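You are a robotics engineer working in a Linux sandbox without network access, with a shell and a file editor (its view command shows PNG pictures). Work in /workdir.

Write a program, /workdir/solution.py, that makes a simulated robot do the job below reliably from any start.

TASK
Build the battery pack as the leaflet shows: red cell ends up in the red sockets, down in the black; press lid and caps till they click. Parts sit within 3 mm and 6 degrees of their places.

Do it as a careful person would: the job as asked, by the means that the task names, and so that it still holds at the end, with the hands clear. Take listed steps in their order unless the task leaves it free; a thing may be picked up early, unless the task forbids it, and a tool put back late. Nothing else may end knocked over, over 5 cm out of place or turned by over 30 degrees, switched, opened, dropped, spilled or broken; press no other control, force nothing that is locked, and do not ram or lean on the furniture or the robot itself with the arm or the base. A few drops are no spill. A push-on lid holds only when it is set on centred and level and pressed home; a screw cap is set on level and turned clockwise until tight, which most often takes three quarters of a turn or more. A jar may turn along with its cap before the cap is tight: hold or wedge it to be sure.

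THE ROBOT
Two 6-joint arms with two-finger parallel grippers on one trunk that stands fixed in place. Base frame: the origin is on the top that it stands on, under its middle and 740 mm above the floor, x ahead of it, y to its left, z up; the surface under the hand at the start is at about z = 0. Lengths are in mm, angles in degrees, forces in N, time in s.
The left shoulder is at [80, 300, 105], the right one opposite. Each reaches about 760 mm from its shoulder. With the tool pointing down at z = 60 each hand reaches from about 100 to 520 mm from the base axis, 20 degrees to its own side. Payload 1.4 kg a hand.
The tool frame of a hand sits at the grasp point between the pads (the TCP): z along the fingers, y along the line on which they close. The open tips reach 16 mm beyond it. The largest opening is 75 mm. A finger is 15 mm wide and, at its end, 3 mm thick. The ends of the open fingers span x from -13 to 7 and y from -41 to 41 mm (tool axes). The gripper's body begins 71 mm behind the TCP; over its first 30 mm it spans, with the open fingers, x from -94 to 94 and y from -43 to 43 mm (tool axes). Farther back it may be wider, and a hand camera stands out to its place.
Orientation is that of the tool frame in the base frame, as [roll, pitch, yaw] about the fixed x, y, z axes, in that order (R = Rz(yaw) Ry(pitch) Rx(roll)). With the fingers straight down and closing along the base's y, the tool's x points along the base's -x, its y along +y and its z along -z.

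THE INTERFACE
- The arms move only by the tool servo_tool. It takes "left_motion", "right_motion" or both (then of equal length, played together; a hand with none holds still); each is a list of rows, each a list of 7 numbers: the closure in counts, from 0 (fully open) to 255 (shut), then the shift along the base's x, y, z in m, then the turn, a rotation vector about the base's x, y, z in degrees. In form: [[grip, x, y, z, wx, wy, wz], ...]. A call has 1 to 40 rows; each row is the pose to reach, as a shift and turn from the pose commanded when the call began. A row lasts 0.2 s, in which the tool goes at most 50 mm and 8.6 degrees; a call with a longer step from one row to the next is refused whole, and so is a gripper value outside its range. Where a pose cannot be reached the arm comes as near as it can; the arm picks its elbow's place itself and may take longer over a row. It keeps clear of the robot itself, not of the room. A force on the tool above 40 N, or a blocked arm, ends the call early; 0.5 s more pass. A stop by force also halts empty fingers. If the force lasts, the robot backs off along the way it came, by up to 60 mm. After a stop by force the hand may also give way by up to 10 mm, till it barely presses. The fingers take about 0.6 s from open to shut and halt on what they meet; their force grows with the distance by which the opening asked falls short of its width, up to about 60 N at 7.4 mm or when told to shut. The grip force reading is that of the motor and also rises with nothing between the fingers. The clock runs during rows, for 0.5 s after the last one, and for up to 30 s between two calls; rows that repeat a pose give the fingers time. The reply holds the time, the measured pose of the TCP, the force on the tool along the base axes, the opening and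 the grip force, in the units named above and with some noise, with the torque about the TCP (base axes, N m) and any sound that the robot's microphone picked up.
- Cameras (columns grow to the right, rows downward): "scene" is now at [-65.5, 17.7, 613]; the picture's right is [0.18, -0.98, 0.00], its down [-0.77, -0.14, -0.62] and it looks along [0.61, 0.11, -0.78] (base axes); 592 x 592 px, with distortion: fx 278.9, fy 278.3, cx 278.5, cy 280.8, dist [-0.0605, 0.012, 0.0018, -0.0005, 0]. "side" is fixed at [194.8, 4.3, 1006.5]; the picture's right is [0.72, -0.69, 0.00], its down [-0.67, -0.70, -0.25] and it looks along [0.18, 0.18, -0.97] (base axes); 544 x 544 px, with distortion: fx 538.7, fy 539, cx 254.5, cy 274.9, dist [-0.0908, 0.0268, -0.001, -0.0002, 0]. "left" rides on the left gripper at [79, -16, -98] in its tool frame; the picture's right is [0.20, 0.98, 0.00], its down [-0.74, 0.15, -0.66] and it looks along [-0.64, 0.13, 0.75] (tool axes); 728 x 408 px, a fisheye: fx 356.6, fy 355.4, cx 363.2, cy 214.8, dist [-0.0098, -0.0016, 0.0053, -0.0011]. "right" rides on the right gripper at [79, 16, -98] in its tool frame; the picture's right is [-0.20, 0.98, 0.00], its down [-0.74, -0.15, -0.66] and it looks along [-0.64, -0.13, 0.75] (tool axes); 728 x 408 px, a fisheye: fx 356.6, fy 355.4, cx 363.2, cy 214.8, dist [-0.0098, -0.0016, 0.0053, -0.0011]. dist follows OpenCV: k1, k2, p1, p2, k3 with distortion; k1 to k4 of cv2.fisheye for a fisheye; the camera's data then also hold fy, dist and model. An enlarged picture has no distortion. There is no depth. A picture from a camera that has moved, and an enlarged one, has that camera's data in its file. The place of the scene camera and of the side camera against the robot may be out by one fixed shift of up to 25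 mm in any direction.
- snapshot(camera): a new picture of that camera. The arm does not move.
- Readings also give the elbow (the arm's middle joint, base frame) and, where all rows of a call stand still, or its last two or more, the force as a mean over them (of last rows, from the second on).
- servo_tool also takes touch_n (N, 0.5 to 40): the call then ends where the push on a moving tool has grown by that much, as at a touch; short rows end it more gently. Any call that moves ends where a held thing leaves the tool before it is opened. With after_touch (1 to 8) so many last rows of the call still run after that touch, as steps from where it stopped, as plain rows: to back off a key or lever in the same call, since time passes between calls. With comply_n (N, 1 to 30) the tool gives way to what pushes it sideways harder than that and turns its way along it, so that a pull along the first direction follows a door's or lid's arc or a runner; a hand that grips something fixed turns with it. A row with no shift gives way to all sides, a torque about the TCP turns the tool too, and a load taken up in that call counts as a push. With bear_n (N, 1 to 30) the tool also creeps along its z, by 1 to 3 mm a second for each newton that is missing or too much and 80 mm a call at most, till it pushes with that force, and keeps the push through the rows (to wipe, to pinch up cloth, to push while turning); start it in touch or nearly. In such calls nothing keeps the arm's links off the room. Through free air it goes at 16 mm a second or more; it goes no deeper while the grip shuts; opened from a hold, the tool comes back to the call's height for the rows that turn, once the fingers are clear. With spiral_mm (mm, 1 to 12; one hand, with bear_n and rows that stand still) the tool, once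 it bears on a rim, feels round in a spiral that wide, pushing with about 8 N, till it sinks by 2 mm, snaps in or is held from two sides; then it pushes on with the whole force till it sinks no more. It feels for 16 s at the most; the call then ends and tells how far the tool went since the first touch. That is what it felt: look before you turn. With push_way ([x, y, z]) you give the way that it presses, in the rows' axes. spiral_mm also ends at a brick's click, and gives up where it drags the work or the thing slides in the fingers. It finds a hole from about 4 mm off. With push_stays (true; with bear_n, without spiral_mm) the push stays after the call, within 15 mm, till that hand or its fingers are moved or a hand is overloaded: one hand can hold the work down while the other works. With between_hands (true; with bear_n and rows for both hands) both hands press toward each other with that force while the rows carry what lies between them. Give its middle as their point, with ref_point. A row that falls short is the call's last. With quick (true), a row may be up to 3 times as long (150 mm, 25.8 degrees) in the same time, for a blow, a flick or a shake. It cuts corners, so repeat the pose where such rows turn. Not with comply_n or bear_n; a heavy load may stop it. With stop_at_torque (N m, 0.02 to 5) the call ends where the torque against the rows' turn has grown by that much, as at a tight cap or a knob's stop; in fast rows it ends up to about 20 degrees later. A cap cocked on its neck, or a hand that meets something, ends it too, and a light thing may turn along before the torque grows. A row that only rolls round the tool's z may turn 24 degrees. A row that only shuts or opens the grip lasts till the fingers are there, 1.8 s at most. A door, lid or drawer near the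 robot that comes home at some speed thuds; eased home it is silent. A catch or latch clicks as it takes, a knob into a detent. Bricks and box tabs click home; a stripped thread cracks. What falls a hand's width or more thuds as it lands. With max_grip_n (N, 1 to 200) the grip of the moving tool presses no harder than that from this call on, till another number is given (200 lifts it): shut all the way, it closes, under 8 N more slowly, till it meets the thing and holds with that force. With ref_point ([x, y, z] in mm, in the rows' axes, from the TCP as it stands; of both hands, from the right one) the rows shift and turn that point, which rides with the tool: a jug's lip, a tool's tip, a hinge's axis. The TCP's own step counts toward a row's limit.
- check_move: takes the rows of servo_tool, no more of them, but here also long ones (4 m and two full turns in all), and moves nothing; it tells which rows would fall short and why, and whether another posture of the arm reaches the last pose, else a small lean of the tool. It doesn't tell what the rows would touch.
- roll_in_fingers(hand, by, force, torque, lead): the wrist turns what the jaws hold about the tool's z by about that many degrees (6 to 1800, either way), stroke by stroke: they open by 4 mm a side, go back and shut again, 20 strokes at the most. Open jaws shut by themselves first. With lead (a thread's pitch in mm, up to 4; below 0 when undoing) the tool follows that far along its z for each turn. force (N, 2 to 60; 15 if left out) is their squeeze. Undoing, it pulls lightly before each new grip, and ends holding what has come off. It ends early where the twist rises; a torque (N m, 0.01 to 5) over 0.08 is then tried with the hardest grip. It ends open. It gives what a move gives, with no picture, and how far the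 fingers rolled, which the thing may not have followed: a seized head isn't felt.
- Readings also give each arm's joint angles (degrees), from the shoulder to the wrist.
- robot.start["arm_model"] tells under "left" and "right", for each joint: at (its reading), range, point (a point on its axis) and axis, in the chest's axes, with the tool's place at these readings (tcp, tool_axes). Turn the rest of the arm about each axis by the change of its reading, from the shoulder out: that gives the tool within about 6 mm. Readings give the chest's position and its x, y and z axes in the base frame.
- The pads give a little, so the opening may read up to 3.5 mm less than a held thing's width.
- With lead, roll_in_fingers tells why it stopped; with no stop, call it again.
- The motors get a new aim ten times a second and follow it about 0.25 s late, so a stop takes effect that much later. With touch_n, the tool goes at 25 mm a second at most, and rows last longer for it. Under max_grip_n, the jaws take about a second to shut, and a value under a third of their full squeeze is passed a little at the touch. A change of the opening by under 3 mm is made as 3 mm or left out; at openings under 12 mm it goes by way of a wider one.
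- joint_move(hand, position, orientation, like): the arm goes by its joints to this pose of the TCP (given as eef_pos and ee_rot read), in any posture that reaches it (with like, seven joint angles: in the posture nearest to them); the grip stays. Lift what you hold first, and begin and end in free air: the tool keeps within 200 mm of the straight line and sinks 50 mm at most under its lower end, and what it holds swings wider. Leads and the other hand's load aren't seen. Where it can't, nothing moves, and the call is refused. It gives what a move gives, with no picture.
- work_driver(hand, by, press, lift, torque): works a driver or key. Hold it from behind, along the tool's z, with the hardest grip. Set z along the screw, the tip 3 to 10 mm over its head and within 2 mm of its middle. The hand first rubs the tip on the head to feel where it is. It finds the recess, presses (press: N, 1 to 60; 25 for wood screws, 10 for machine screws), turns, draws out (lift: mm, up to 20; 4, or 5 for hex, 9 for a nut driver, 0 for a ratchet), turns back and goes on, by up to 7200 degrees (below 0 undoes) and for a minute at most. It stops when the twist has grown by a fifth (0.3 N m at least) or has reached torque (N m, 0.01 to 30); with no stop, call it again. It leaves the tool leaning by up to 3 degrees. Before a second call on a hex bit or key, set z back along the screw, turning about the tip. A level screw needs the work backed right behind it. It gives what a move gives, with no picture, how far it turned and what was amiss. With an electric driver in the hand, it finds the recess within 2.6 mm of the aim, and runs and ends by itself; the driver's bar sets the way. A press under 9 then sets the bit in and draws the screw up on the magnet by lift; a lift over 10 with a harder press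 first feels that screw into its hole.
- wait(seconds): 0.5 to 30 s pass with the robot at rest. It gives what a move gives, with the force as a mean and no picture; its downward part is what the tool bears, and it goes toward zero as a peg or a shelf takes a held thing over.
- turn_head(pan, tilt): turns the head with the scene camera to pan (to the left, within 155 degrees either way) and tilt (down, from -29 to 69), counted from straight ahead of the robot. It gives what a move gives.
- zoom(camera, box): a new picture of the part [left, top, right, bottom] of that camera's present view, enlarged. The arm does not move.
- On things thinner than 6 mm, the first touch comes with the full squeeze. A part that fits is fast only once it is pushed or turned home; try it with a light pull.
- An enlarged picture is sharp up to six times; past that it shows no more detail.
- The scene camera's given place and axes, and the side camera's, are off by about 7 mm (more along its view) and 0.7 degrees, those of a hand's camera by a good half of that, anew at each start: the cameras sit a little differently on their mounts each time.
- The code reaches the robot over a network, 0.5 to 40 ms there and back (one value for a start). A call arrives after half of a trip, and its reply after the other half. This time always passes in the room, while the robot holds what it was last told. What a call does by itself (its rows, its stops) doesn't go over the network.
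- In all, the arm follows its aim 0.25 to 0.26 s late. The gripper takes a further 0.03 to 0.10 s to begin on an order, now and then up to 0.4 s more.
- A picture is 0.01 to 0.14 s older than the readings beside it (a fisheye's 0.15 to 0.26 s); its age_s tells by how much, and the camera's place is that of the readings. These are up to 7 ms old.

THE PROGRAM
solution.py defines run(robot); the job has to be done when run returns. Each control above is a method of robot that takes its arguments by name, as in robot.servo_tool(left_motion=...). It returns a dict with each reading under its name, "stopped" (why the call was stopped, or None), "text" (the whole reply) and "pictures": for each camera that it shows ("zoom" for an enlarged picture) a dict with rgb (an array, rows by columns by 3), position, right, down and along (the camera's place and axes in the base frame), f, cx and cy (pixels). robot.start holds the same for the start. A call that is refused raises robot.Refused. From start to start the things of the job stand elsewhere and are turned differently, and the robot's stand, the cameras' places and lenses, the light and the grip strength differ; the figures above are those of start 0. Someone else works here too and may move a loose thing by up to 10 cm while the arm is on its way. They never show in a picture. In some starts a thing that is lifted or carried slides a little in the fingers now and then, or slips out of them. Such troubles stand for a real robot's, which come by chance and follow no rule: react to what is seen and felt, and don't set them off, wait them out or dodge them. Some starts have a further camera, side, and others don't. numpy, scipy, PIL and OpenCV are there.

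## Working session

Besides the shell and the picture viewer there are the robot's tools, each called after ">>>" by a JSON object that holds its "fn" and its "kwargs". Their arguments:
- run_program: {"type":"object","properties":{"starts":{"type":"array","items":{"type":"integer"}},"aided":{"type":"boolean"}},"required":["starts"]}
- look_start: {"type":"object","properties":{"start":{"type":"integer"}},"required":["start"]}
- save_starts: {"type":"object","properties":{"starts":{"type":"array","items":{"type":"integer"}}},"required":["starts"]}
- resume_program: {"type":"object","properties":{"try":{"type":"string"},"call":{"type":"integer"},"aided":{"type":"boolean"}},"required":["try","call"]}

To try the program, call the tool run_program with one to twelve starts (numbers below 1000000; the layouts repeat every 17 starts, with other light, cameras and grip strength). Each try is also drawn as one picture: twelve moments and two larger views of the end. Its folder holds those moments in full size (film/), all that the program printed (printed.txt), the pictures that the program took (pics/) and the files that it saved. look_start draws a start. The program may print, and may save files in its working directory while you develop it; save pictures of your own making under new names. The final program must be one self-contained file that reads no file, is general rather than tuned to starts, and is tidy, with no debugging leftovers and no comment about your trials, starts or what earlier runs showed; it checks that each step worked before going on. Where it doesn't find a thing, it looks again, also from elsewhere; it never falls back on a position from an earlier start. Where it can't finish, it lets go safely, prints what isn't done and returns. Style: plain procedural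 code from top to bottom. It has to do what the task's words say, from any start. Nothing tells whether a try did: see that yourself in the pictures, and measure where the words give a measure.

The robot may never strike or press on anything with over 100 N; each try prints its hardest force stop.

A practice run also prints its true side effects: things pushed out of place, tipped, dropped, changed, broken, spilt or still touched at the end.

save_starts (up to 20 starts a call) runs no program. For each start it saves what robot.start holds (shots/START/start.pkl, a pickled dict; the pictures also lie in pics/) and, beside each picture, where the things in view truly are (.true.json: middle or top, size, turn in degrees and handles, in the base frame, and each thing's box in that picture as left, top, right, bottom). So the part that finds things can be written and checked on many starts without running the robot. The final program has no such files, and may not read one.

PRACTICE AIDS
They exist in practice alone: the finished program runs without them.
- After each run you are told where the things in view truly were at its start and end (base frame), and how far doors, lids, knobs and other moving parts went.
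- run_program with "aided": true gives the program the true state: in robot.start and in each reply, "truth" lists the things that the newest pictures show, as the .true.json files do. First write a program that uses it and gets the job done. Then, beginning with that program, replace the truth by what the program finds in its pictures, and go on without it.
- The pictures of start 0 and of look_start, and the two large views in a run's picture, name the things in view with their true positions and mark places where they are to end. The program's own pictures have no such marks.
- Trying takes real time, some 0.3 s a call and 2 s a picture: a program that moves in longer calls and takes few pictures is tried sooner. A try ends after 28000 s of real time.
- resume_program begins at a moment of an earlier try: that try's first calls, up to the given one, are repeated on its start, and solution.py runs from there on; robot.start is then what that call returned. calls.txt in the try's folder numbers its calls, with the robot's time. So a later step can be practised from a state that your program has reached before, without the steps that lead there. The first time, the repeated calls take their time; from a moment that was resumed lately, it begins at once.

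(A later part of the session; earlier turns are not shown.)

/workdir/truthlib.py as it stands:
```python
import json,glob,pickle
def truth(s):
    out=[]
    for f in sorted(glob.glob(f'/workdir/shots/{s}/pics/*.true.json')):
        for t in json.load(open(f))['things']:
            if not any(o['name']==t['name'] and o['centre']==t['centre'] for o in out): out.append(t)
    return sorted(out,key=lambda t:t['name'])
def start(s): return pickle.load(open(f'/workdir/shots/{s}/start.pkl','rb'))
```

>>> {"fn": "run_program", "kwargs": {"starts": [1]}}

```text
start 1: the program ran to its end; ended at 7 s after 9 calls; force stops 0; side effects: none; picture: runs/004_start1/film.png
truly, at the start (base frame, mm): cell holder middle [372.0, 58.0, 48.0], turned -30.0 degrees; pack cell middle [216.0, 44.0, 33.0], turned -14.0 degrees; pack cell middle [524.0, 312.0, 33.0], turned 179.0 degrees; pack cell middle [253.0, 267.0, 33.0], turned 33.0 degrees; pack cell middle [202.0, 235.0, 33.0], turned 160.0 degrees; pack cell middle [398.0, 324.0, 38.0], turned -90.0 degrees; pack cell middle [358.0, 288.0, 38.0], turned -90.0 degrees; pack cell middle [358.0, 252.0, 38.0], turned -90.0 degrees; pack cell middle [398.0, 216.0, 38.0], turned -90.0 degrees; contact bridge middle [320.0, -130.0, 12.0], turned 83.0 degrees; contact bridge middle [569.0, -258.0, 12.0], turned 72.0 degrees; contact bridge middle [180.0, -180.0, 12.0], turned 143.0 degrees; contact bridge middle [586.0, -357.0, 12.0], turned 148.0 degrees; balancer board middle [287.0, -381.0, 7.0], turned 10.0 degrees; pack lid middle [113.0, 54.0, 5.0], turned -97.0 degrees; red terminal cap middle [391.0, -340.0, 9.0], turned 97.0 degrees
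truly, at the end (base frame, mm): cell holder middle [372.0, 58.0, 48.0], turned -30.0 degrees; pack cell middle [216.0, 44.0, 33.0], turned -14.0 degrees; pack cell middle [524.0, 312.0, 33.0], turned 179.0 degrees; pack cell middle [253.0, 267.0, 33.0], turned 33.0 degrees; pack cell middle [202.0, 235.0, 33.0], turned 160.0 degrees; pack cell middle [398.0, 324.0, 38.0], turned -90.0 degrees; pack cell middle [358.0, 288.0, 38.0], turned -90.0 degrees; pack cell middle [358.0, 252.0, 38.0], turned -90.0 degrees; pack cell middle [398.0, 216.0, 38.0], turned -90.0 degrees; contact bridge middle [320.0, -130.0, 12.0], turned 83.0 degrees; contact bridge middle [569.0, -258.0, 12.0], turned 72.0 degrees; contact bridge middle [180.0, -180.0, 12.0], turned 143.0 degrees; contact bridge middle [586.0, -357.0, 12.0], turned 148.0 degrees; balancer board middle [287.0, -381.0, 7.0], turned 10.0 degrees; pack lid middle [113.0, 54.0, 5.0], turned -97.0 degrees; red terminal cap middle [391.0, -340.0, 9.0], turned 97.0 degrees
)
--- wait 0.58 [] ['left_mean force', 'right_mean force']
clock: 4.8
left_eef_pos: [397.0, 198.9, 148.5]
left_ee_rot: [-179.5, 0.5, 179.9]
left_ft_force: [4.2, -0.4, 1.7]
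left_mean force: [3.61, -0.57, 1.88]
left_ft_torque: [-0.05, 0.04, 0.0]
left_grip_width: 75.1
left_grip_force: 0.0
left_joint angles: [14.7, 28.2, 0.0, 63.7, 87.5, 89.7, 14.6]
left_elbow: [200.0, 263.0, 338.0]
right_eef_pos: [397.2, -297.8, 130.8]
right_ee_rot: [179.8, -0.1, 179.9]
right_ft_force: [-0.8, 0.0, 0.3]
right_mean force: [0.01, 0.1, 0.12]
right_ft_torque: [-0.02, -0.01, 0.0]
right_grip_width: 75.1
right_grip_force: 0.0
right_joint angles: [0.2, 24.9, 0.0, 72.9, 82.4, 89.8, 0.3]
right_elbow: [190.8, -300.1, 344.9]
chest position: [-0.0, 0.1, 105.0]
chest axes: [[1.0, 0.0, 0.0], [0.0, 1.0, 0.0], [0.0, 0.0, 1.0]]
head pan, tilt: [-1.2, 55.4]
--- snap 0.67 ['left'] ['taken']
taken
--- zoom 0.65 ['zoom'] ['1.95 times; it has an f, cx and cy of its own']
1.95 times; it has an f, cx and cy of its own
--- head 0.46 [] []
clock: 6.1
left_eef_pos: [397.0, 198.9, 148.5]
left_ee_rot: [-179.5, 0.5, 179.9]
left_ft_force: [3.4, -1.3, 0.3]
left_ft_torque: [-0.03, 0.04, -0.02]
left_grip_width: 75.1
left_grip_force: 0.0
left_joint angles: [14.7, 28.2, 0.0, 63.8, 87.5, 89.7, 14.6]
left_elbow: [200.0, 263.0, 338.0]
right_eef_pos: [397.2, -297.8, 130.8]
right_ee_rot: [179.8, -0.1, 179.9]
right_ft_force: [-0.1, 0.2, 0.4]
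right_ft_torque: [0.01, 0.01, 0.0]
right_grip_width: 75.1
right_grip_force: 0.0
right_joint angles: [0.2, 24.9, 0.0, 72.9, 82.4, 89.8, 0.3]
right_elbow: [190.8, -300.1, 344.9]
chest position: [-0.0, 0.1, 105.0]
chest axes: [[1.0, 0.0, 0.0], [0.0, 1.0, 0.0], [0.0, 0.0, 1.0]]
head pan, tilt: [20.1, 60.1]
--- jm 0.56 [] []
clock: 7.0
left_eef_pos: [349.8, 249.4, 149.9]
left_ee_rot: [-179.9, 0.3, -179.8]
left_ft_force: [6.3, -0.5, 2.7]
left_ft_torque: [-0.02, 0.07, 0.05]
left_grip_width: 75.1
left_grip_force: 0.0
left_joint angles: [8.6, 14.5, 0.0, 82.5, 82.7, 90.0, 8.8]
left_elbow: [145.1, 287.1, 361.1]
right_eef_pos: [397.2, -297.8, 130.8]
right_ee_rot: [179.8, -0.1, 179.9]
right_ft_force: [-0.3, 0.0, -0.1]
right_ft_torque: [-0.03, 0.0, 0.02]
right_grip_width: 75.1
right_grip_force: 0.0
right_joint angles: [0.2, 24.9, 0.0, 72.9, 82.4, 89.8, 0.3]
right_elbow: [190.9, -299.1, 345.0]
chest position: [-0.0, 0.1, 105.0]
chest axes: [[1.0, 0.0, 0.0], [0.0, 1.0, 0.0], [0.0, 0.0, 1.0]]
head pan, tilt: [20.1, 60.1]
--- snap 0.52 ['scene'] ['taken']
taken
0.16648483276367188
0.125319242477417
```

```bash
cd /workdir; cat runs/004*/printed.txt | grep -v '^right_\|^chest\|elbow'
```

```text
/workdir/runs/004_start1 True 2
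--- still 0.32 [] ['left_mean force', 'right_mean force', "left joints allow a turn about the tool's z of"]
clock: 0.8
left_eef_pos: [398.7, 297.9, 131.2]
left_ee_rot: [-179.8, 0.1, -179.9]
left_ft_force: [0.2, -0.2, -0.4]
left_mean force: [-0.03, -0.15, -0.35]
left_ft_torque: [0.0, -0.01, 0.0]
left_grip_width: 75.1
left_grip_force: 0.2
left_joint angles: [0.2, 24.9, 0.0, 72.7, 82.3, 89.8, 0.3]
left joints allow a turn about the tool's z of: [120.0, -120.0]
head pan, tilt: [-1.2, 55.4]
--- move 0.98 [] ["left joints allow a turn about the tool's z of"]
clock: 3.3
left_eef_pos: [397.2, 198.9, 148.6]
left_ee_rot: [-179.5, 0.5, -180.0]
left_ft_force: [7.1, -1.3, 2.7]
left_ft_torque: [-0.05, 0.03, -0.04]
left_grip_width: 75.1
left_grip_force: 0.1
left_joint angles: [14.7, 28.2, 0.0, 63.7, 87.4, 89.7, 14.7]
left joints allow a turn about the tool's z of: [0.0, -100.0]
head pan, tilt: [-1.2, 55.4]
--- check 0.08 [] ['left hand would fall short']
left hand would fall short: row 1 (row 1: joint 4 at its end (1 is at the shoulder); short by 302.0 mm and 0.0 degrees; no clear posture reaches the last pose from here)
--- wait 0.58 [] ['left_mean force', 'right_mean force']
clock: 4.8
left_eef_pos: [397.0, 198.9, 148.5]
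left_ee_rot: [-179.5, 0.5, 179.9]
left_ft_force: [4.2, -0.4, 1.7]
left_mean force: [3.61, -0.57, 1.88]
left_ft_torque: [-0.05, 0.04, 0.0]
left_grip_width: 75.1
left_grip_force: 0.0
left_joint angles: [14.7, 28.2, 0.0, 63.7, 87.5, 89.7, 14.6]
head pan, tilt: [-1.2, 55.4]
--- snap 0.67 ['left'] ['taken']
taken
--- zoom 0.65 ['zoom'] ['1.95 times; it has an f, cx and cy of its own']
1.95 times; it has an f, cx and cy of its own
--- head 0.46 [] []
clock: 6.1
left_eef_pos: [397.0, 198.9, 148.5]
left_ee_rot: [-179.5, 0.5, 179.9]
left_ft_force: [3.4, -1.3, 0.3]
left_ft_torque: [-0.03, 0.04, -0.02]
left_grip_width: 75.1
left_grip_force: 0.0
left_joint angles: [14.7, 28.2, 0.0, 63.8, 87.5, 89.7, 14.6]
head pan, tilt: [20.1, 60.1]
--- jm 0.56 [] []
clock: 7.0
left_eef_pos: [349.8, 249.4, 149.9]
left_ee_rot: [-179.9, 0.3, -179.8]
left_ft_force: [6.3, -0.5, 2.7]
left_ft_torque: [-0.02, 0.07, 0.05]
left_grip_width: 75.1
left_grip_force: 0.0
left_joint angles: [8.6, 14.5, 0.0, 82.5, 82.7, 90.0, 8.8]
head pan, tilt: [20.1, 60.1]
--- snap 0.52 ['scene'] ['taken']
taken
0.16648483276367188
0.125319242477417
```

```bash
cd /workdir/dev; cat > p0_base.py <<'E'
import numpy as np
import cv2
from scipy.spatial.transform import Rotation

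EX, EY, EZ = np.eye(3)


# ---------------------------------------------------------------- poses (4 x 4, mm)

def unit(v):
    v = np.asarray(v, float)
    return v / np.maximum(np.linalg.norm(v, axis=-1, keepdims=True), 1e-12)


def pose(R=None, p=(0, 0, 0)):
    T = np.eye(4)
    if R is not None:
        T[:3, :3] = R
    T[:3, 3] = p
    return T


def shift(x, y, z):
    return pose(None, (x, y, z))


def turn(axis, degrees):
    return pose(Rotation.from_rotvec(unit(axis) * np.radians(degrees)).as_matrix())


def flat(x, y, yaw, z=0.0):
    return shift(x, y, z) @ turn(EZ, yaw)


def inv(T):
    return np.linalg.inv(T)


def apply(T, points):
    return np.asarray(points, float) @ T[:3, :3].T + T[:3, 3]


def rotvec(R):
    return Rotation.from_matrix(R[..., :3, :3]).as_rotvec(degrees=True)


def twist(v):
    """Pose from a shift (mm) and a rotation vector (degrees)."""
    return pose(Rotation.from_rotvec(v[3:], degrees=True).as_matrix(), v[:3])


def untwist(T):
    return np.r_[T[:3, 3], rotvec(T)]


def gap(A, B):
    """Distance and angle between two poses."""
    return np.linalg.norm(A[:3, 3] - B[:3, 3]), np.linalg.norm(rotvec(A[:3, :3] @ B[:3, :3].T))


def yaw_of(T):
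    return np.degrees(np.arctan2(T[1, 0], T[0, 0]))


def angle(a, b):
    return np.degrees(np.arccos(np.clip(np.sum(unit(a) * unit(b), axis=-1), -1, 1)))


def wrap(a, period=360.0):
    return (a + period / 2) % period - period / 2


def blend(A, B, t):
    R = Rotation.from_rotvec(t * rotvec(B[:3, :3] @ A[:3, :3].T), degrees=True).as_matrix() @ A[:3, :3]
    return pose(R, A[:3, 3] + t * (B[:3, 3] - A[:3, 3]))


# ---------------------------------------------------------------- cameras

def camera_pose(pic):
    U, _, Vt = np.linalg.svd(np.c_[pic["right"], pic["down"], pic["along"]])
    return pose(U @ Vt, pic["position"])


def project(pic, P):
    """Pixels of points that are given in the camera's frame."""
    x, y, z = P[..., 0], P[..., 1], P[..., 2]
    k = pic.get("dist")
    if pic.get("model") == "fisheye":
        r = np.maximum(np.hypot(x, y), 1e-9)
        t = np.minimum(np.arctan2(r, z), 1.6)
        t2 = t * t
        s = t * (1 + t2 * (k[0] + t2 * (k[1] + t2 * (k[2] + t2 * k[3])))) / r
        u, v = x * s, y * s
    else:
        z = np.maximum(z, 1e-3)
        u, v = np.clip(x / z, -50, 50), np.clip(y / z, -50, 50)
        if k is not None:
            r2 = np.minimum(u * u + v * v, 4.0)
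            s = 1 + r2 * (k[0] + r2 * (k[1] + r2 * k[4]))
            u, v = (u * s + 2 * k[2] * u * v + k[3] * (r2 + 2 * u * u),
                    v * s + k[2] * (r2 + 2 * v * v) + 2 * k[3] * u * v)
    return np.stack([pic["f"] * u + pic["cx"], pic.get("fy", pic["f"]) * v + pic["cy"]], -1)


def rays(pic, pixels):
    """Unit directions, in the camera's frame, of the given pixels."""
    pixels = np.asarray(pixels, float).reshape(-1, 1, 2)
    K = np.array([[pic["f"], 0, pic["cx"]], [0, pic.get("fy", pic["f"]), pic["cy"]], [0, 0, 1]])
    if pic.get("model") == "fisheye":
        uv = (pixels[:, 0] - K[:2, 2]) / K[[0, 1], [0, 1]]
        d = np.maximum(np.linalg.norm(uv, axis=1), 1e-9)
        t, k = d.copy(), pic["dist"]
        for _ in range(6):
            t2 = t * t
            t = d / (1 + t2 * (k[0] + t2 * (k[1] + t2 * (k[2] + t2 * k[3]))))
        return np.c_[uv * (np.sin(t) / d)[:, None], np.cos(t)]
    uv = cv2.undistortPoints(pixels, K, np.asarray(pic.get("dist", np.zeros(5)), float))[:, 0]
    return unit(np.c_[uv, np.ones(len(uv))])


def on_level(pic, C, pixels, z):
    """Where pixels of a camera at pose C meet the level z."""
    d = rays(pic, pixels) @ C[:3, :3].T
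    return C[:3, 3] + d * ((z - C[2, 3]) / np.minimum(d[:, 2], -1e-3))[:, None]

E
cat > dl.py <<'E'
# development helpers
import json,glob,pickle,sys,os
sys.path.insert(0,'/workdir/dev'); sys.path.insert(0,'/workdir')
from p0_base import *
from truthlib import truth,start
np.set_printoptions(precision=2,suppress=True,linewidth=170)
def loadpic(f):
    f=f.replace('.png','').replace('.json','')
    p=json.load(open(f+'.json')); p={k:(np.array(v) if isinstance(v,list) else v) for k,v in p.items()}
    p['rgb']=cv2.imread(f+'.png')[:,:,::-1].copy(); return p
def rectify(pic,CT,xr,yr,z,s):
    xs=np.arange(xr[0],xr[1],1/s); ys=np.arange(yr[1],yr[0],-1/s)
    X,Y=np.meshgrid(xs,ys); P=np.stack([X,Y,np.full_like(X,z)],-1)
    uv=project(pic,apply(CT,P)).astype(np.float32)
    return cv2.remap(pic['rgb'],uv[...,0],uv[...,1],cv2.INTER_CUBIC)
def save(f,im): cv2.imwrite(f,np.ascontiguousarray(im[:,:,::-1]))
def grid(ims,n):
    h=max(i.shape[0] for i in ims); w=max(i.shape[1] for i in ims)
    ims=[np.pad(i,((0,h-i.shape[0]),(0,w-i.shape[1]),(0,0))) for i in ims]
    while len(ims)%n: ims.append(np.zeros_like(ims[0]))
    return np.vstack([np.hstack(ims[i:i+n]) for i in range(0,len(ims),n)])
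def gamma(im,g=0.6): return (255*(im/255.)**g).astype(np.uint8)
E
python3 -c "
from dl import *
H=flat(369,173,117)
ims=[]
for f in ['005','006']:
    p=loadpic(f'../runs/002_start0/pics/{f}_zoom'); print({k:v for k,v in p.items() if k!='rgb'})
    im=gamma(rectify(p,inv(camera_pose(p))@H,(-150,150),(-60,70),24,5))
    for x in range(-150,150,10): cv2.line(im,((x+150)*5,0),((x+150)*5,10 if x%50 else 25),(255,255,0))
    for y in range(-60,70,10): cv2.line(im,(0,(70-y)*5),(10 if y%50 else 25,(70-y)*5),(255,255,0))
    ims.append(im)
save('/tmp/a.png',np.vstack(ims))
"
```

```text
{'position': array([ 194.8,    4.3, 1006.5]), 'right': array([ 0.72, -0.69,  0.  ]), 'down': array([-0.67, -0.7 , -0.25]), 'along': array([ 0.18,  0.18, -0.97]), 'f': 2014.7, 'cx': 241.7, 'cy': 243.3, 'age_s': 0.079}
{'position': array([-65.5,  17.7, 613. ]), 'right': array([ 0.18, -0.98,  0.  ]), 'down': array([-0.77, -0.14, -0.62]), 'along': array([ 0.61,  0.11, -0.78]), 'f': 1368.4, 'cx': 412.5, 'cy': 275.5, 'age_s': 0.024}
```

View /tmp/a.png

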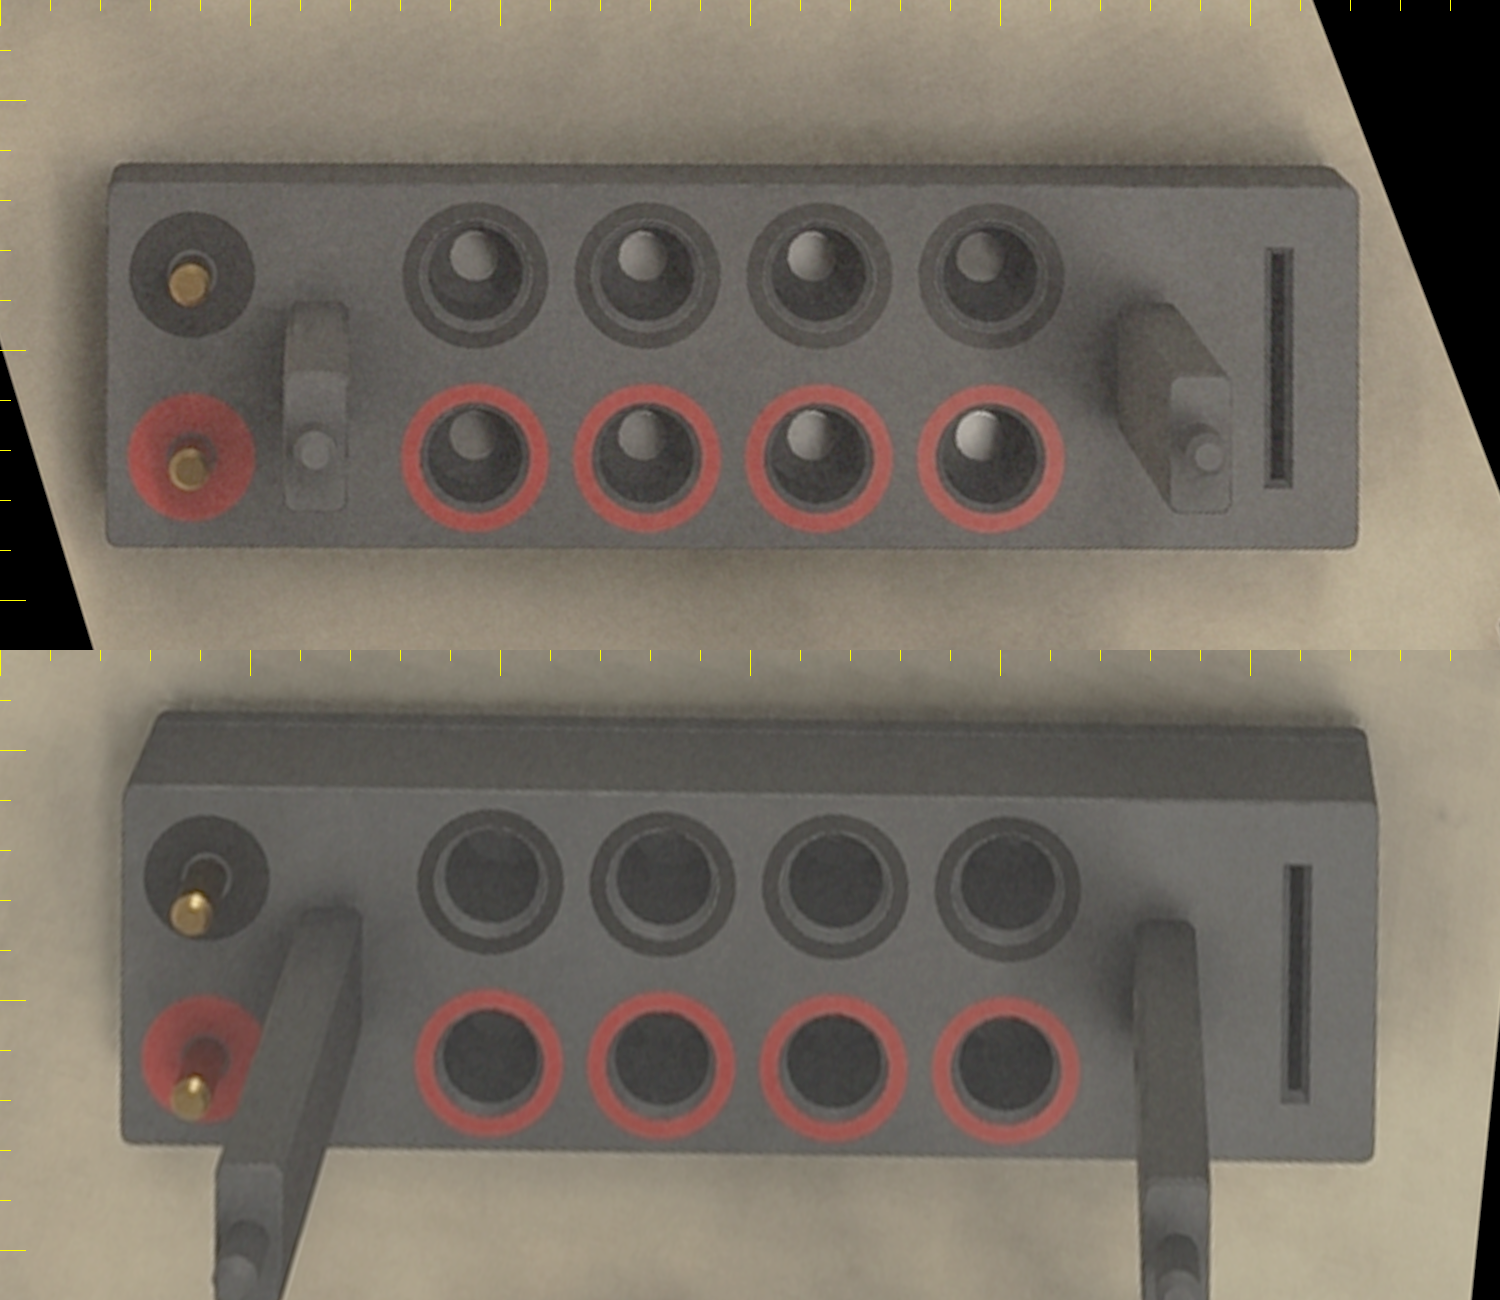

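```bash
cd /workdir/dev; cat > p1_kin.py <<'E'

# ---------------------------------------------------------------- the arms' kinematics
# Joints as used here: swing, shoulder, elbow, wrist pitch, wrist yaw, roll; alike for both arms.

HANDS = ("left", "right")
FOOT = {"left": np.array([60.0, 300.0, 105.0]), "right": np.array([60.0, -300.0, 105.0])}
SIGN = {"left": -1.0, "right": 1.0}
SHOULDER_OUT, UPPER_ARM, FOREARM, FOREARM_UP, WRIST = 20.0, 264.0, 245.0, 60.0, 73.95
TCP_AT = np.array([44.0, 0.0, 166.3])
LIMITS = {"left": np.array([[-173, -88, 2, -88, -88, -118], [148, 118, 175, 88, 88, 118]], float),
          "right": np.array([[-148, -88, 2, -88, -88, -118], [173, 118, 175, 88, 88, 118]], float)}


def joints_of(hand, reading):
    q, s = reading[hand + "_joint angles"], SIGN[hand]
    return np.array([s * q[0], q[1], q[3], q[4], s * (q[5] - 90), s * q[6]])


def pose_of(hand, reading):
    return pose(Rotation.from_euler("xyz", reading[hand + "_ee_rot"], degrees=True).as_matrix(),
                reading[hand + "_eef_pos"])


def spin(axis, degrees):
    a = np.radians(degrees)
    R = np.zeros(np.shape(a) + (3, 3))
    i, j = (axis + 1) % 3, (axis + 2) % 3
    R[..., axis, axis] = 1
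    R[..., i, i] = R[..., j, j] = np.cos(a)
    R[..., j, i] = np.sin(a)
    R[..., i, j] = -R[..., j, i]
    return R


def links(hand, q):
    """Frames of upper arm, forearm, wrist and tool, for one or many postures."""
    q = np.asarray(q, float)
    F = np.zeros(q.shape[:-1] + (4, 4, 4))
    F[..., 3, 3] = 1
    R = spin(2, q[..., 0])
    p = FOOT[hand] + R[..., 0] * SHOULDER_OUT
    for i, step in enumerate(([0, 0, UPPER_ARM], [-FOREARM_UP, 0, FOREARM], [0, 0, WRIST])):
        R = R @ spin(1, q[..., i + 1])
        F[..., i, :3, :3], F[..., i, :3, 3] = R, p
        p = p + R @ np.array(step, float)
    R = R @ spin(0, q[..., 4]) @ spin(2, q[..., 5])
    F[..., 3, :3, :3], F[..., 3, :3, 3] = R, p + R @ TCP_AT
    return F


def forward(hand, q):
    return links(hand, q)[..., 3, :, :]


def backward(hand, T):
    """Postures for one or many tool poses, and the degrees left to the nearest limit (below 0: out of reach)."""
    R = T[..., :3, :3]
    w = T[..., :3, 3] - R @ TCP_AT - FOOT[hand]
    swing = np.degrees(np.arctan2(w[..., 1], w[..., 0]))
    M = spin(2, -swing) @ R
    yaw = np.degrees(np.arcsin(np.clip(-M[..., 1, 2], -1, 1)))
    roll = np.degrees(np.arctan2(M[..., 1, 0], M[..., 1, 1]))
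    pitch = np.arctan2(M[..., 0, 2], M[..., 2, 2])
    x = np.hypot(w[..., 0], w[..., 1]) - SHOULDER_OUT - WRIST * np.sin(pitch)
    z = w[..., 2] - WRIST * np.cos(pitch)
    fore = np.hypot(FOREARM, FOREARM_UP)
    c = (x * x + z * z - UPPER_ARM ** 2 - fore ** 2) / (2 * UPPER_ARM * fore)
    bend = np.arccos(np.clip(c, -1, 1))
    shoulder = np.degrees(np.arctan2(x, z) - np.arctan2(fore * np.sin(bend), UPPER_ARM + fore * np.cos(bend)))
    elbow = np.degrees(bend + np.arctan2(FOREARM_UP, FOREARM))
    q = np.stack([swing, shoulder, elbow, wrap(np.degrees(pitch) - shoulder - elbow), yaw, roll], -1)
    room = np.minimum(q - LIMITS[hand][0], LIMITS[hand][1] - q).min(-1)
    room = np.minimum(room, np.where(c > 1, -10 - 100 * (c - 1), (np.degrees(bend) - 12) / 2))
    return q, np.minimum(room, (np.hypot(w[..., 0], w[..., 1]) - 30) / 4)

E
sed -i 's/^from p0_base import \*/from p0_base import *\nexec(open("\/workdir\/dev\/p1_kin.py").read())/' dl.py
cat >> dl.py <<'E'
def tool(az,tilt,roll,p):
    # tool pointing down, leaned by tilt toward azimuth az, rolled
    return shift(*p)@turn(EZ,az)@turn(EY,180-tilt)@turn(EZ,roll)
def rows_to(A,B,grip,n=None,step=25,rs=6,hold=0):
    d,a=gap(A,B); n=n or max(1,int(np.ceil(max(d/step,a/rs))))
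    out=[]
    for i in range(1,n+1):
        T=blend(A,B,i/n); out.append([grip,*((T[:3,3]-A[:3,3])/1000),*rotvec(T[:3,:3]@A[:3,:3].T)])
    return [[float(v) for v in r] for r in out+[out[-1]]*hold]
E
python3 -c "
from dl import *
for s in [0,3,9,11]:
  d=start(s)
  for h in HANDS:
    q=joints_of(h,d); T=pose_of(h,d); print(gap(forward(h,q),T), backward(h,T)[0]-q, untwist(inv(T)@camera_pose(d['pictures'][h])))
"
cat > ../solution.py <<'E'
import sys; sys.path.insert(0,'/workdir/dev')
from dl import *
def run(robot):
    rng=np.random.default_rng(1)
    log=[]
    cmd={h:pose_of(h,robot.start) for h in HANDS}
    def go(h,T,g=0,**kw):
        r=robot.servo_tool(**{h+'_motion':rows_to(cmd[h],T,g,hold=1,**kw)}); cmd[h]=T
        if r['stopped']: print(r['stopped'])
        return r
    H=flat(372,58,-30)
    for h in HANDS:
        home=cmd[h].copy()
        n=0
        while n<30:
            c=apply(H,[rng.uniform(-90,20),rng.uniform(-30,30),0])
            az=np.degrees(np.arctan2(*(c-FOOT[h])[1::-1]))
            T=tool(az+rng.uniform(-60,60),rng.uniform(0,55),rng.uniform(-80,80),c+[0,0,rng.uniform(135,165)])
            C=T@inv(pose_of(h,robot.start))@camera_pose(robot.start['pictures'][h])
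            if C[2,3]<170 or C[2,2]>-0.55: continue
            if min(backward(h,blend(cmd[h],T,t))[1] for t in np.linspace(0.1,1,10))<1: continue
            n+=1
            r=go(h,T); r=robot.wait(seconds=0.5); p=robot.snapshot(camera=h)['pictures'][h]
            log.append(dict(h=h,cmd=T,r=r,p=p))
        go(h,home)
    pickle.dump(log,open('log.pkl','wb'))
E
```

```text
(np.float64(0.21223573615245644), np.float64(0.10000913805821264)) [-0.03  0.04 -0.07  0.04 -0.    0.07] [ 78.96 -16.9  -96.68 -34.34 -27.9   74.7 ]
(np.float64(0.2449599424341761), np.float64(0.07780749976435453)) [ 0.05  0.08 -0.13  0.11  0.05  0.05] [ 78.53  15.98 -97.62 -29.53 -36.17  96.81]
(np.float64(0.1411733259447215), np.float64(0.0022740532686690426)) [ 0.02 -0.02  0.02 -0.01 -0.    0.02] [ 78.97 -15.79 -96.74 -34.3  -27.96  74.72]
(np.float64(0.2385520680103385), np.float64(0.0013962598572014322)) [-0.04 -0.   -0.04  0.03  0.   -0.04] [ 78.63  16.2  -97.84 -29.45 -36.24  96.85]
(np.float64(0.2670772349799812), np.float64(0.02784623627356965)) [ 0.01 -0.06  0.02  0.02  0.02  0.01] [ 77.94 -16.4  -96.74 -34.38 -27.95  74.75]
(np.float64(0.19573064327821535), np.float64(0.08903939429480248)) [-0.08  0.03 -0.02  0.01 -0.09 -0.09] [ 78.65  16.81 -98.14 -29.42 -36.29  96.91]
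(np.float64(0.5005655626240866), np.float64(0.07537631782451062)) [-0.03 -0.    0.11 -0.14 -0.07 -0.03] [ 78.07 -16.18 -97.05 -34.37 -27.92  74.71]
(np.float64(0.16838678238515117), np.float64(0.062297723557219166)) [-0.01 -0.01 -0.02  0.   -0.05 -0.02] [ 78.91  16.38 -97.97 -29.58 -36.17  96.83]
```

>>> {"fn": "run_program", "kwargs": {"starts": [1]}}

```text
start 1: the program ran to its end; ended at 241 s after 182 calls; force stops 0; side effects: none; picture: runs/005_start1/film.png
truly, at the start (base frame, mm): cell holder middle [372.0, 58.0, 48.0], turned -30.0 degrees; pack cell middle [216.0, 44.0, 33.0], turned -14.0 degrees; pack cell middle [524.0, 312.0, 33.0], turned 179.0 degrees; pack cell middle [253.0, 267.0, 33.0], turned 33.0 degrees; pack cell middle [202.0, 235.0, 33.0], turned 160.0 degrees; pack cell middle [398.0, 324.0, 38.0], turned -90.0 degrees; pack cell middle [358.0, 288.0, 38.0], turned -90.0 degrees; pack cell middle [358.0, 252.0, 38.0], turned -90.0 degrees; pack cell middle [398.0, 216.0, 38.0], turned -90.0 degrees; contact bridge middle [320.0, -130.0, 12.0], turned 83.0 degrees; contact bridge middle [569.0, -258.0, 12.0], turned 72.0 degrees; contact bridge middle [180.0, -180.0, 12.0], turned 143.0 degrees; contact bridge middle [586.0, -357.0, 12.0], turned 148.0 degrees; balancer board middle [287.0, -381.0, 7.0], turned 10.0 degrees; pack lid middle [113.0, 54.0, 5.0], turned -97.0 degrees; red terminal cap middle [391.0, -340.0, 9.0], turned 97.0 degrees
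truly, at the end (base frame, mm): cell holder middle [372.0, 58.0, 48.0], turned -30.0 degrees; pack cell middle [216.0, 44.0, 33.0], turned -14.0 degrees; pack cell middle [524.0, 312.0, 33.0], turned 179.0 degrees; pack cell middle [253.0, 267.0, 33.0], turned 33.0 degrees; pack cell middle [202.0, 235.0, 33.0], turned 160.0 degrees; pack cell middle [398.0, 324.0, 38.0], turned -90.0 degrees; pack cell middle [358.0, 288.0, 38.0], turned -90.0 degrees; pack cell middle [358.0, 252.0, 38.0], turned -90.0 degrees; pack cell middle [398.0, 216.0, 38.0], turned -90.0 degrees; contact bridge middle [320.0, -130.0, 12.0], turned 83.0 degrees; contact bridge middle [569.0, -258.0, 12.0], turned 72.0 degrees; contact bridge middle [180.0, -180.0, 12.0], turned 143.0 degrees; contact bridge middle [586.0, -357.0, 12.0], turned 148.0 degrees; balancer board middle [287.0, -381.0, 7.0], turned 10.0 degrees; pack lid middle [113.0, 54.0, 5.0], turned -97.0 degrees; red terminal cap middle [391.0, -340.0, 9.0], turned 97.0 degrees
```

```bash
cd /workdir/dev; cat > t1.py <<'E'
from dl import *
log=pickle.load(open('../runs/005_start1/log.pkl','rb'))
H=flat(372,58,-30)
ims=[]
for e in log[::5]:
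    h=e['h'];T=pose_of(h,e['r']); q=joints_of(h,e['r']); qc=backward(h,e['cmd'])[0]
    print(h,q,'q-qc',q-qc,'dp',T[:3,3]-e['cmd'][:3,3],e['r'][h+'_mean force'],untwist(inv(T)@camera_pose(e['p']))[:3])
    im=gamma(e['p']['rgb']).copy()
    P=[[x,y,24] for x in (-51,-17,17,51,-107) for y in (-18,18)]
    for u in project(e['p'],apply(inv(camera_pose(e['p']))@H,P)): cv2.circle(im,tuple(int(v) for v in u),3,(0,255,0),-1)
    ims.append(im)
save('/tmp/a.png',grid(ims,3))
E
python3 t1.py
```

```text
left [-26.2   3.1  99.   56.8  13.3 -27.6] q-qc [ 0.   -0.19  0.33 -0.06 -0.18 -0.06] dp [-0.82  1.15 -0.99] [0.6, -0.05, -0.67] [ 78.43 -16.03 -97.07]
left [-38.7  28.7  63.1  80.8  -5.5 -55.7] q-qc [-0.18 -0.03 -0.01 -0.02 -0.19  0.02] dp [-0.43 -0.36 -0.1 ] [-1.24, 0.94, -1.34] [ 78.37 -16.86 -97.13]
left [-38.7  36.1  53.   86.1   4.4  38. ] q-qc [-0.08 -0.43  0.56 -0.44  0.09 -0.3 ] dp [-1.02 -0.78  0.24] [0.39, -0.35, 0.16] [ 78.48 -15.98 -96.77]
left [-35.9  13.8  83.5  74.1  -0.1 -35.5] q-qc [ 0.03  0.01  0.16 -0.08 -0.16 -0.08] dp [ 0.26  0.68 -0.81] [-0.28, -0.24, -1.48] [ 78.52 -16.68 -97.02]
left [-36.7  25.2  67.9  75.9  -4.  -43.3] q-qc [-0.15  0.06 -0.19  0.43  0.1   0.15] dp [-1.52  0.06  0.57] [-3.14, 1.7, -1.55] [ 78.53 -16.68 -97.01]
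left [-39.4  34.2  56.   84.1   1.9   9.8] q-qc [ 0.17  0.1  -0.31  0.27 -0.06 -0.26] dp [0.36 0.84 0.71] [-3.48, 3.39, -2.1] [ 78.14 -16.29 -97.06]
right [ 62.5  37.9  45.8  82.4   0.3 -33.1] q-qc [ 0.03 -0.22  0.21 -0.01  0.07  0.27] dp [-0.68 -0.54  1.16] [-2.3, -4.36, -2.43] [ 78.69  15.86 -97.74]
right [43.6 35.  55.7 72.3 -3.7 64.8] q-qc [ 0.1   0.02  0.1  -0.05  0.29  0.33] dp [ 0.15  0.26 -0.98] [4.18, 3.9, 1.71] [ 78.28  16.5  -98.14]
right [ 60.1  45.   34.5  80.9   5.6 -42.8] q-qc [-0.05  0.26 -0.66  0.38 -0.2   0.11] dp [-0.6   0.05  0.34] [-2.78, -5.28, -2.2] [ 78.46  16.01 -97.63]
right [  48.1   39.3   45.    81.5  -11.7 -101.6] q-qc [ 0.    0.06 -0.22  0.06 -0.04  0.17] dp [0.29 0.18 0.63] [-2.89, -3.13, -2.3] [ 78.57  16.21 -97.88]
right [55.1 45.3 39.  83.9  1.3 76.8] q-qc [-0.06  0.01  0.18 -0.14  0.08 -0.36] dp [ 0.65 -0.57 -0.97] [3.17, 3.9, 1.97] [ 78.68  16.7  -97.7 ]
right [54.4 19.6 75.2 64.6 11.2 85. ] q-qc [-0.11 -0.11  0.41 -0.6  -0.17 -0.35] dp [ 0.65 -0.   -0.77] [0.01, -0.19, -1.55] [ 78.95  16.52 -97.73]
```

View /tmp/a.png

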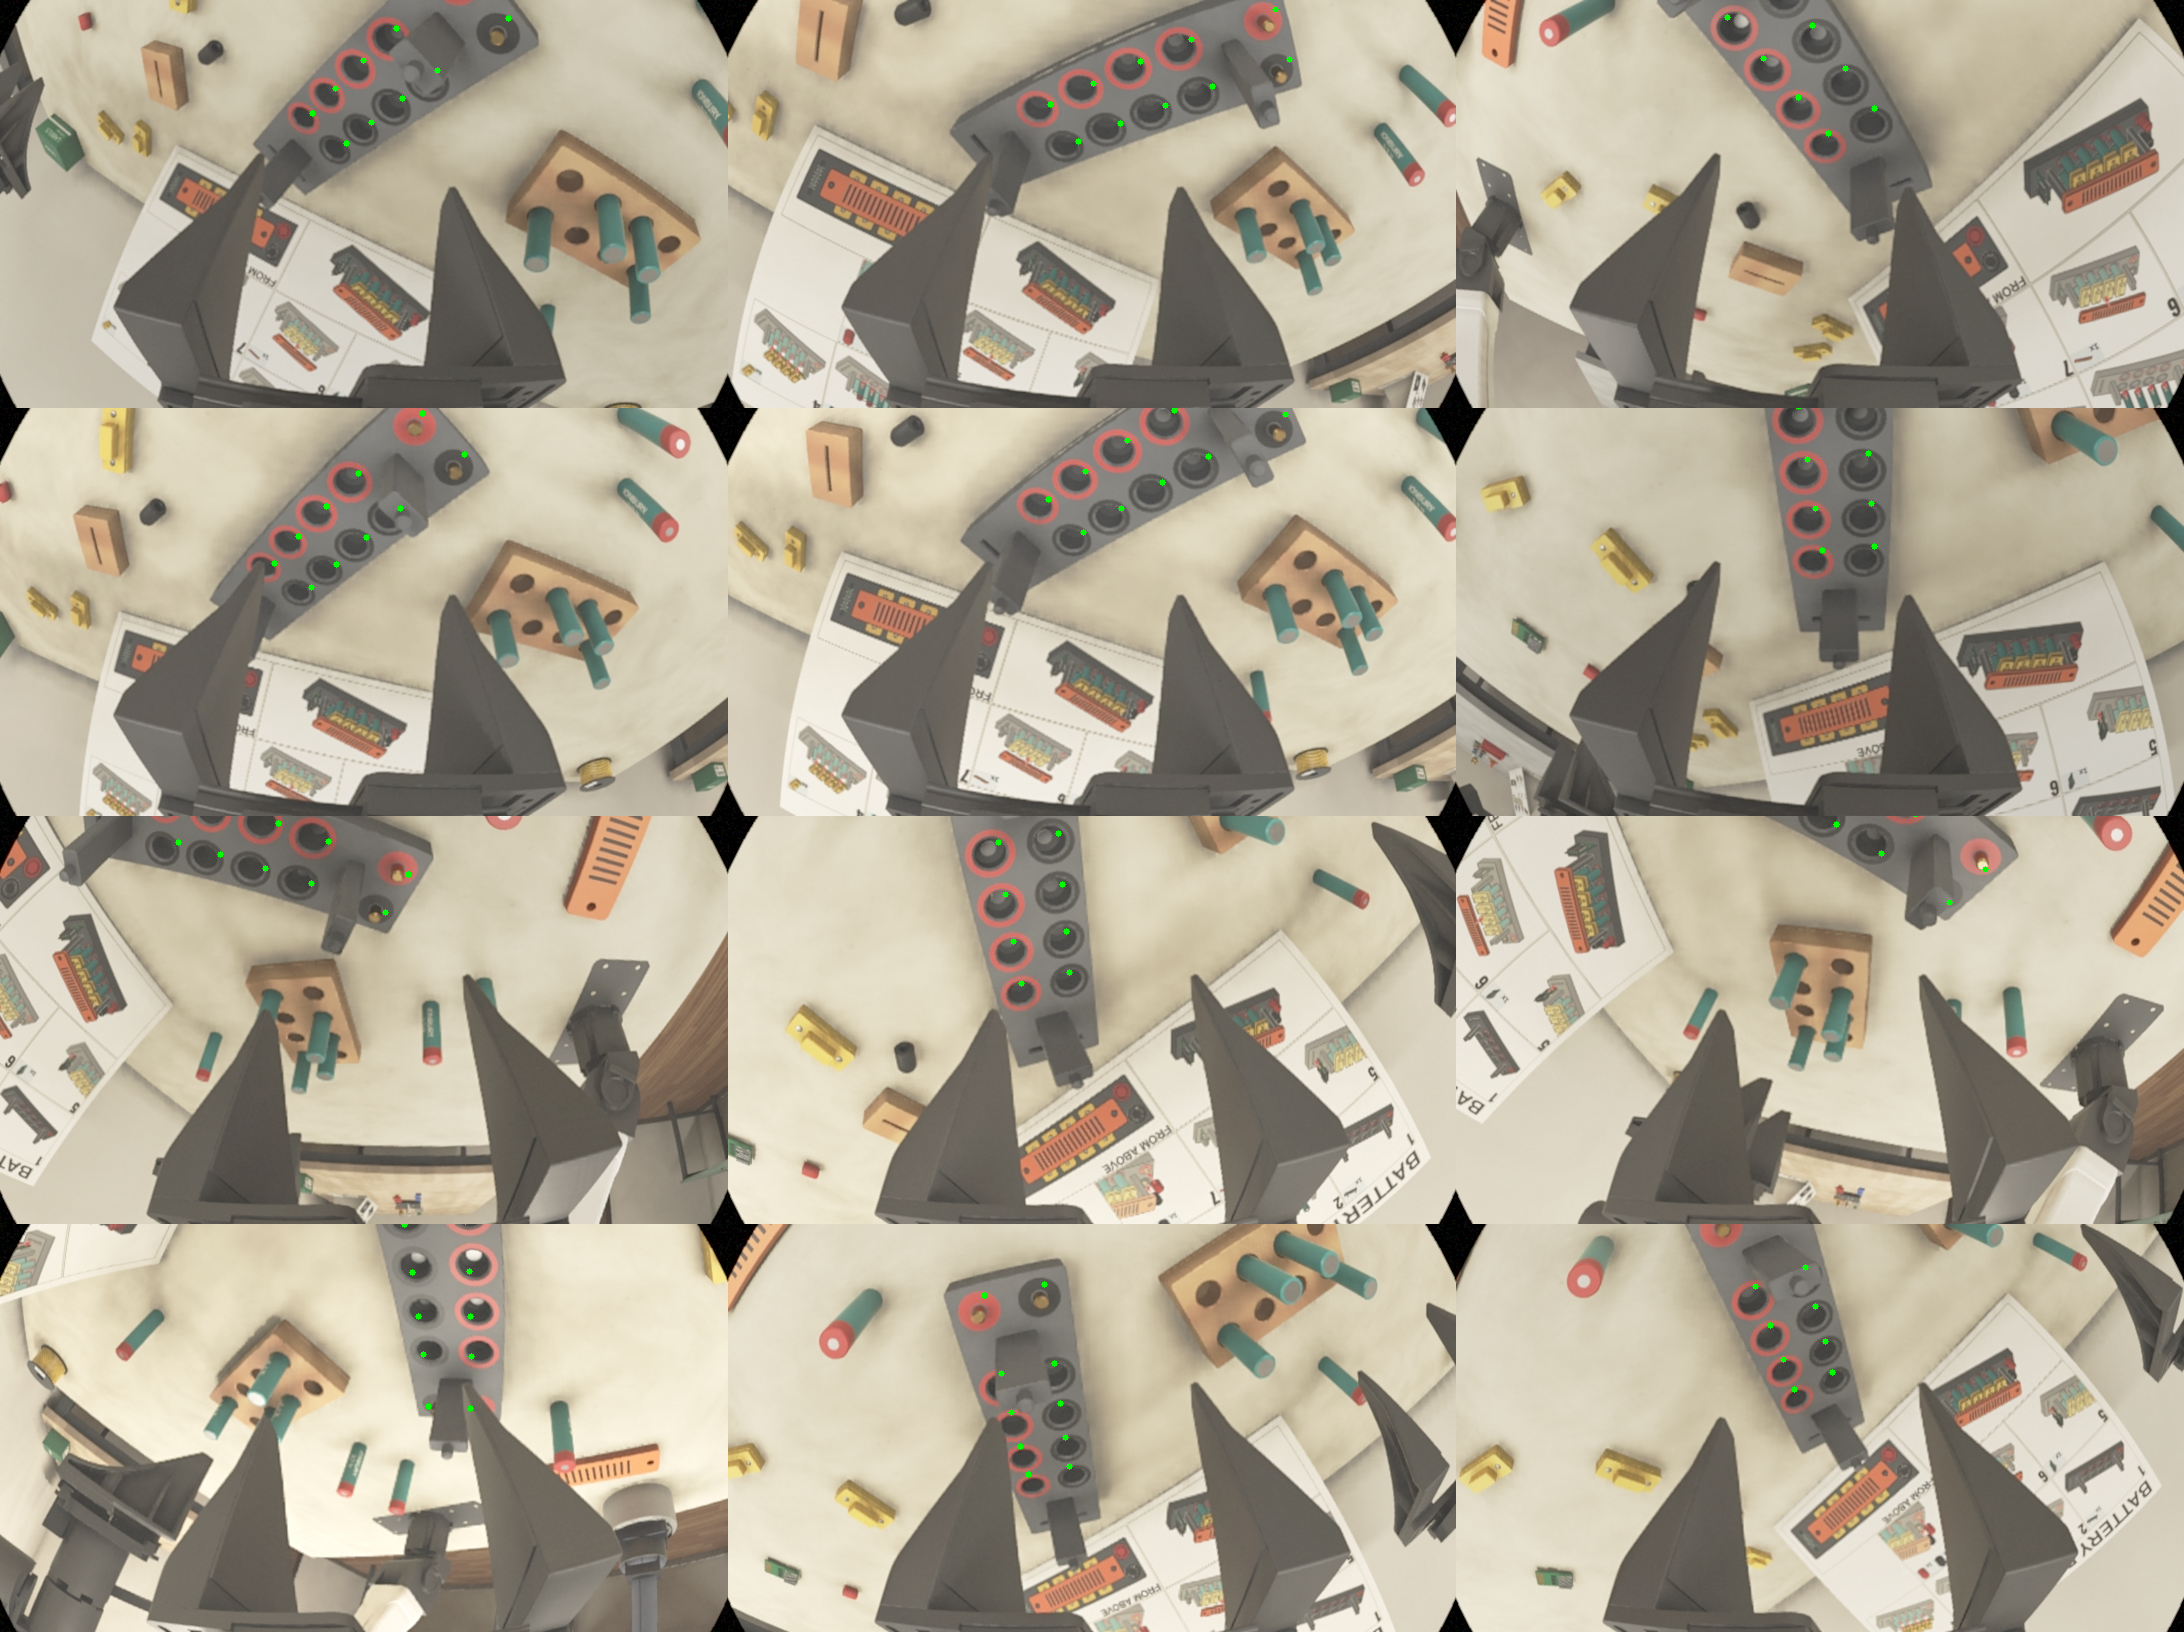

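```bash
cd /workdir/dev; cat > ../solution.py <<'E'
import sys; sys.path.insert(0,'/workdir/dev')
from dl import *
def run(robot):
    log=[]
    cmd={h:pose_of(h,robot.start) for h in HANDS}
    def go(h,T,g=0,**kw):
        r=robot.servo_tool(**{h+'_motion':rows_to(cmd[h],T,g,hold=3,**kw)}); cmd[h]=T
        if r['stopped']: print(r['stopped'])
        return r
    def zoom(cam,P,size):
        p=robot.snapshot(camera=cam)['pictures'][cam]
        c=apply(inv(camera_pose(p)),P); u=project(p,c); s=size*p['f']/c[2]/2
        return robot.zoom(camera=cam,box=[int(u[0]-s),int(u[1]-s),int(u[0]+s),int(u[1]+s)])['pictures']['zoom']
    go('left',tool(0,20,0,[420,300,200]))
    for roll,g in [(0,0),(90,0),(-90,0),(90,255),(0,255),(45,190)]:
        T=tool(-40,85,roll,[0,0,0]); T[:3,3]=np.array([340,65,250])+T[:3,:3]@TCP_AT
        print(backward('left',T))
        r=go('left',T,g)
        e=dict(r=r,cmd=T)
        for cam in ('side','scene'):
            e[cam]=zoom(cam,apply(T,[0,0,-80]),280)
            e[cam+'z']=zoom(cam,apply(T,[0,0,-35]),130)
        e['hand']=robot.snapshot(camera='left')['pictures']['left']
        log.append(e)
    pickle.dump(log,open('log.pkl','wb'))
E
```

```text
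(no output)
```

>>> {"fn": "run_program", "kwargs": {"starts": [18]}}

```text
start 18: the program ran to its end; ended at 33 s after 61 calls; force stops 0; side effects: none; picture: runs/006_start18/film.png
truly, at the start (base frame, mm): cell holder middle [372.0, 58.0, 48.0], turned -30.0 degrees; pack cell middle [216.0, 44.0, 33.0], turned -14.0 degrees; pack cell middle [524.0, 312.0, 33.0], turned 179.0 degrees; pack cell middle [253.0, 267.0, 33.0], turned 33.0 degrees; pack cell middle [202.0, 235.0, 33.0], turned 160.0 degrees; pack cell middle [398.0, 324.0, 38.0], turned -90.0 degrees; pack cell middle [358.0, 288.0, 38.0], turned -90.0 degrees; pack cell middle [358.0, 252.0, 38.0], turned -90.0 degrees; pack cell middle [398.0, 216.0, 38.0], turned -90.0 degrees; contact bridge middle [320.0, -130.0, 12.0], turned 83.0 degrees; contact bridge middle [569.0, -258.0, 12.0], turned 72.0 degrees; contact bridge middle [180.0, -180.0, 12.0], turned 143.0 degrees; contact bridge middle [586.0, -357.0, 12.0], turned 148.0 degrees; balancer board middle [287.0, -381.0, 7.0], turned 10.0 degrees; pack lid middle [113.0, 54.0, 5.0], turned -97.0 degrees; red terminal cap middle [391.0, -340.0, 9.0], turned 97.0 degrees
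truly, at the end (base frame, mm): cell holder middle [372.0, 58.0, 48.0], turned -30.0 degrees; pack cell middle [216.0, 44.0, 33.0], turned -14.0 degrees; pack cell middle [524.0, 312.0, 33.0], turned 179.0 degrees; pack cell middle [253.0, 267.0, 33.0], turned 33.0 degrees; pack cell middle [202.0, 235.0, 33.0], turned 160.0 degrees; pack cell middle [398.0, 324.0, 38.0], turned -90.0 degrees; pack cell middle [358.0, 288.0, 38.0], turned -90.0 degrees; pack cell middle [358.0, 252.0, 38.0], turned -90.0 degrees; pack cell middle [398.0, 216.0, 38.0], turned -90.0 degrees; contact bridge middle [320.0, -130.0, 12.0], turned 83.0 degrees; contact bridge middle [569.0, -258.0, 12.0], turned 72.0 degrees; contact bridge middle [180.0, -180.0, 12.0], turned 143.0 degrees; contact bridge middle [586.0, -357.0, 12.0], turned 148.0 degrees; balancer board middle [287.0, -381.0, 7.0], turned 10.0 degrees; pack lid middle [113.0, 54.0, 5.0], turned -97.0 degrees; red terminal cap middle [391.0, -340.0, 9.0], turned 97.0 degrees
(array([-40.01,   9.66, 119.65, -34.32,  -0.01,  -0.  ]), np.float64(46.94565580418137))
(array([-40.01,   9.66, 119.65, -34.32,  -0.01,  90.  ]), np.float64(28.00054524756436))
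(array([-40.01,   9.66, 119.65, -34.32,  -0.01, -90.  ]), np.float64(27.999454752435653))
(array([-40.01,   9.66, 119.65, -34.32,  -0.01,  90.  ]), np.float64(28.00054524756436))
(array([-40.01,   9.66, 119.65, -34.32,  -0.01,  -0.  ]), np.float64(46.94565580418137))
(array([-40.01,   9.66, 119.65, -34.32,  -0.01,  45.  ]), np.float64(46.94565580418137))
```

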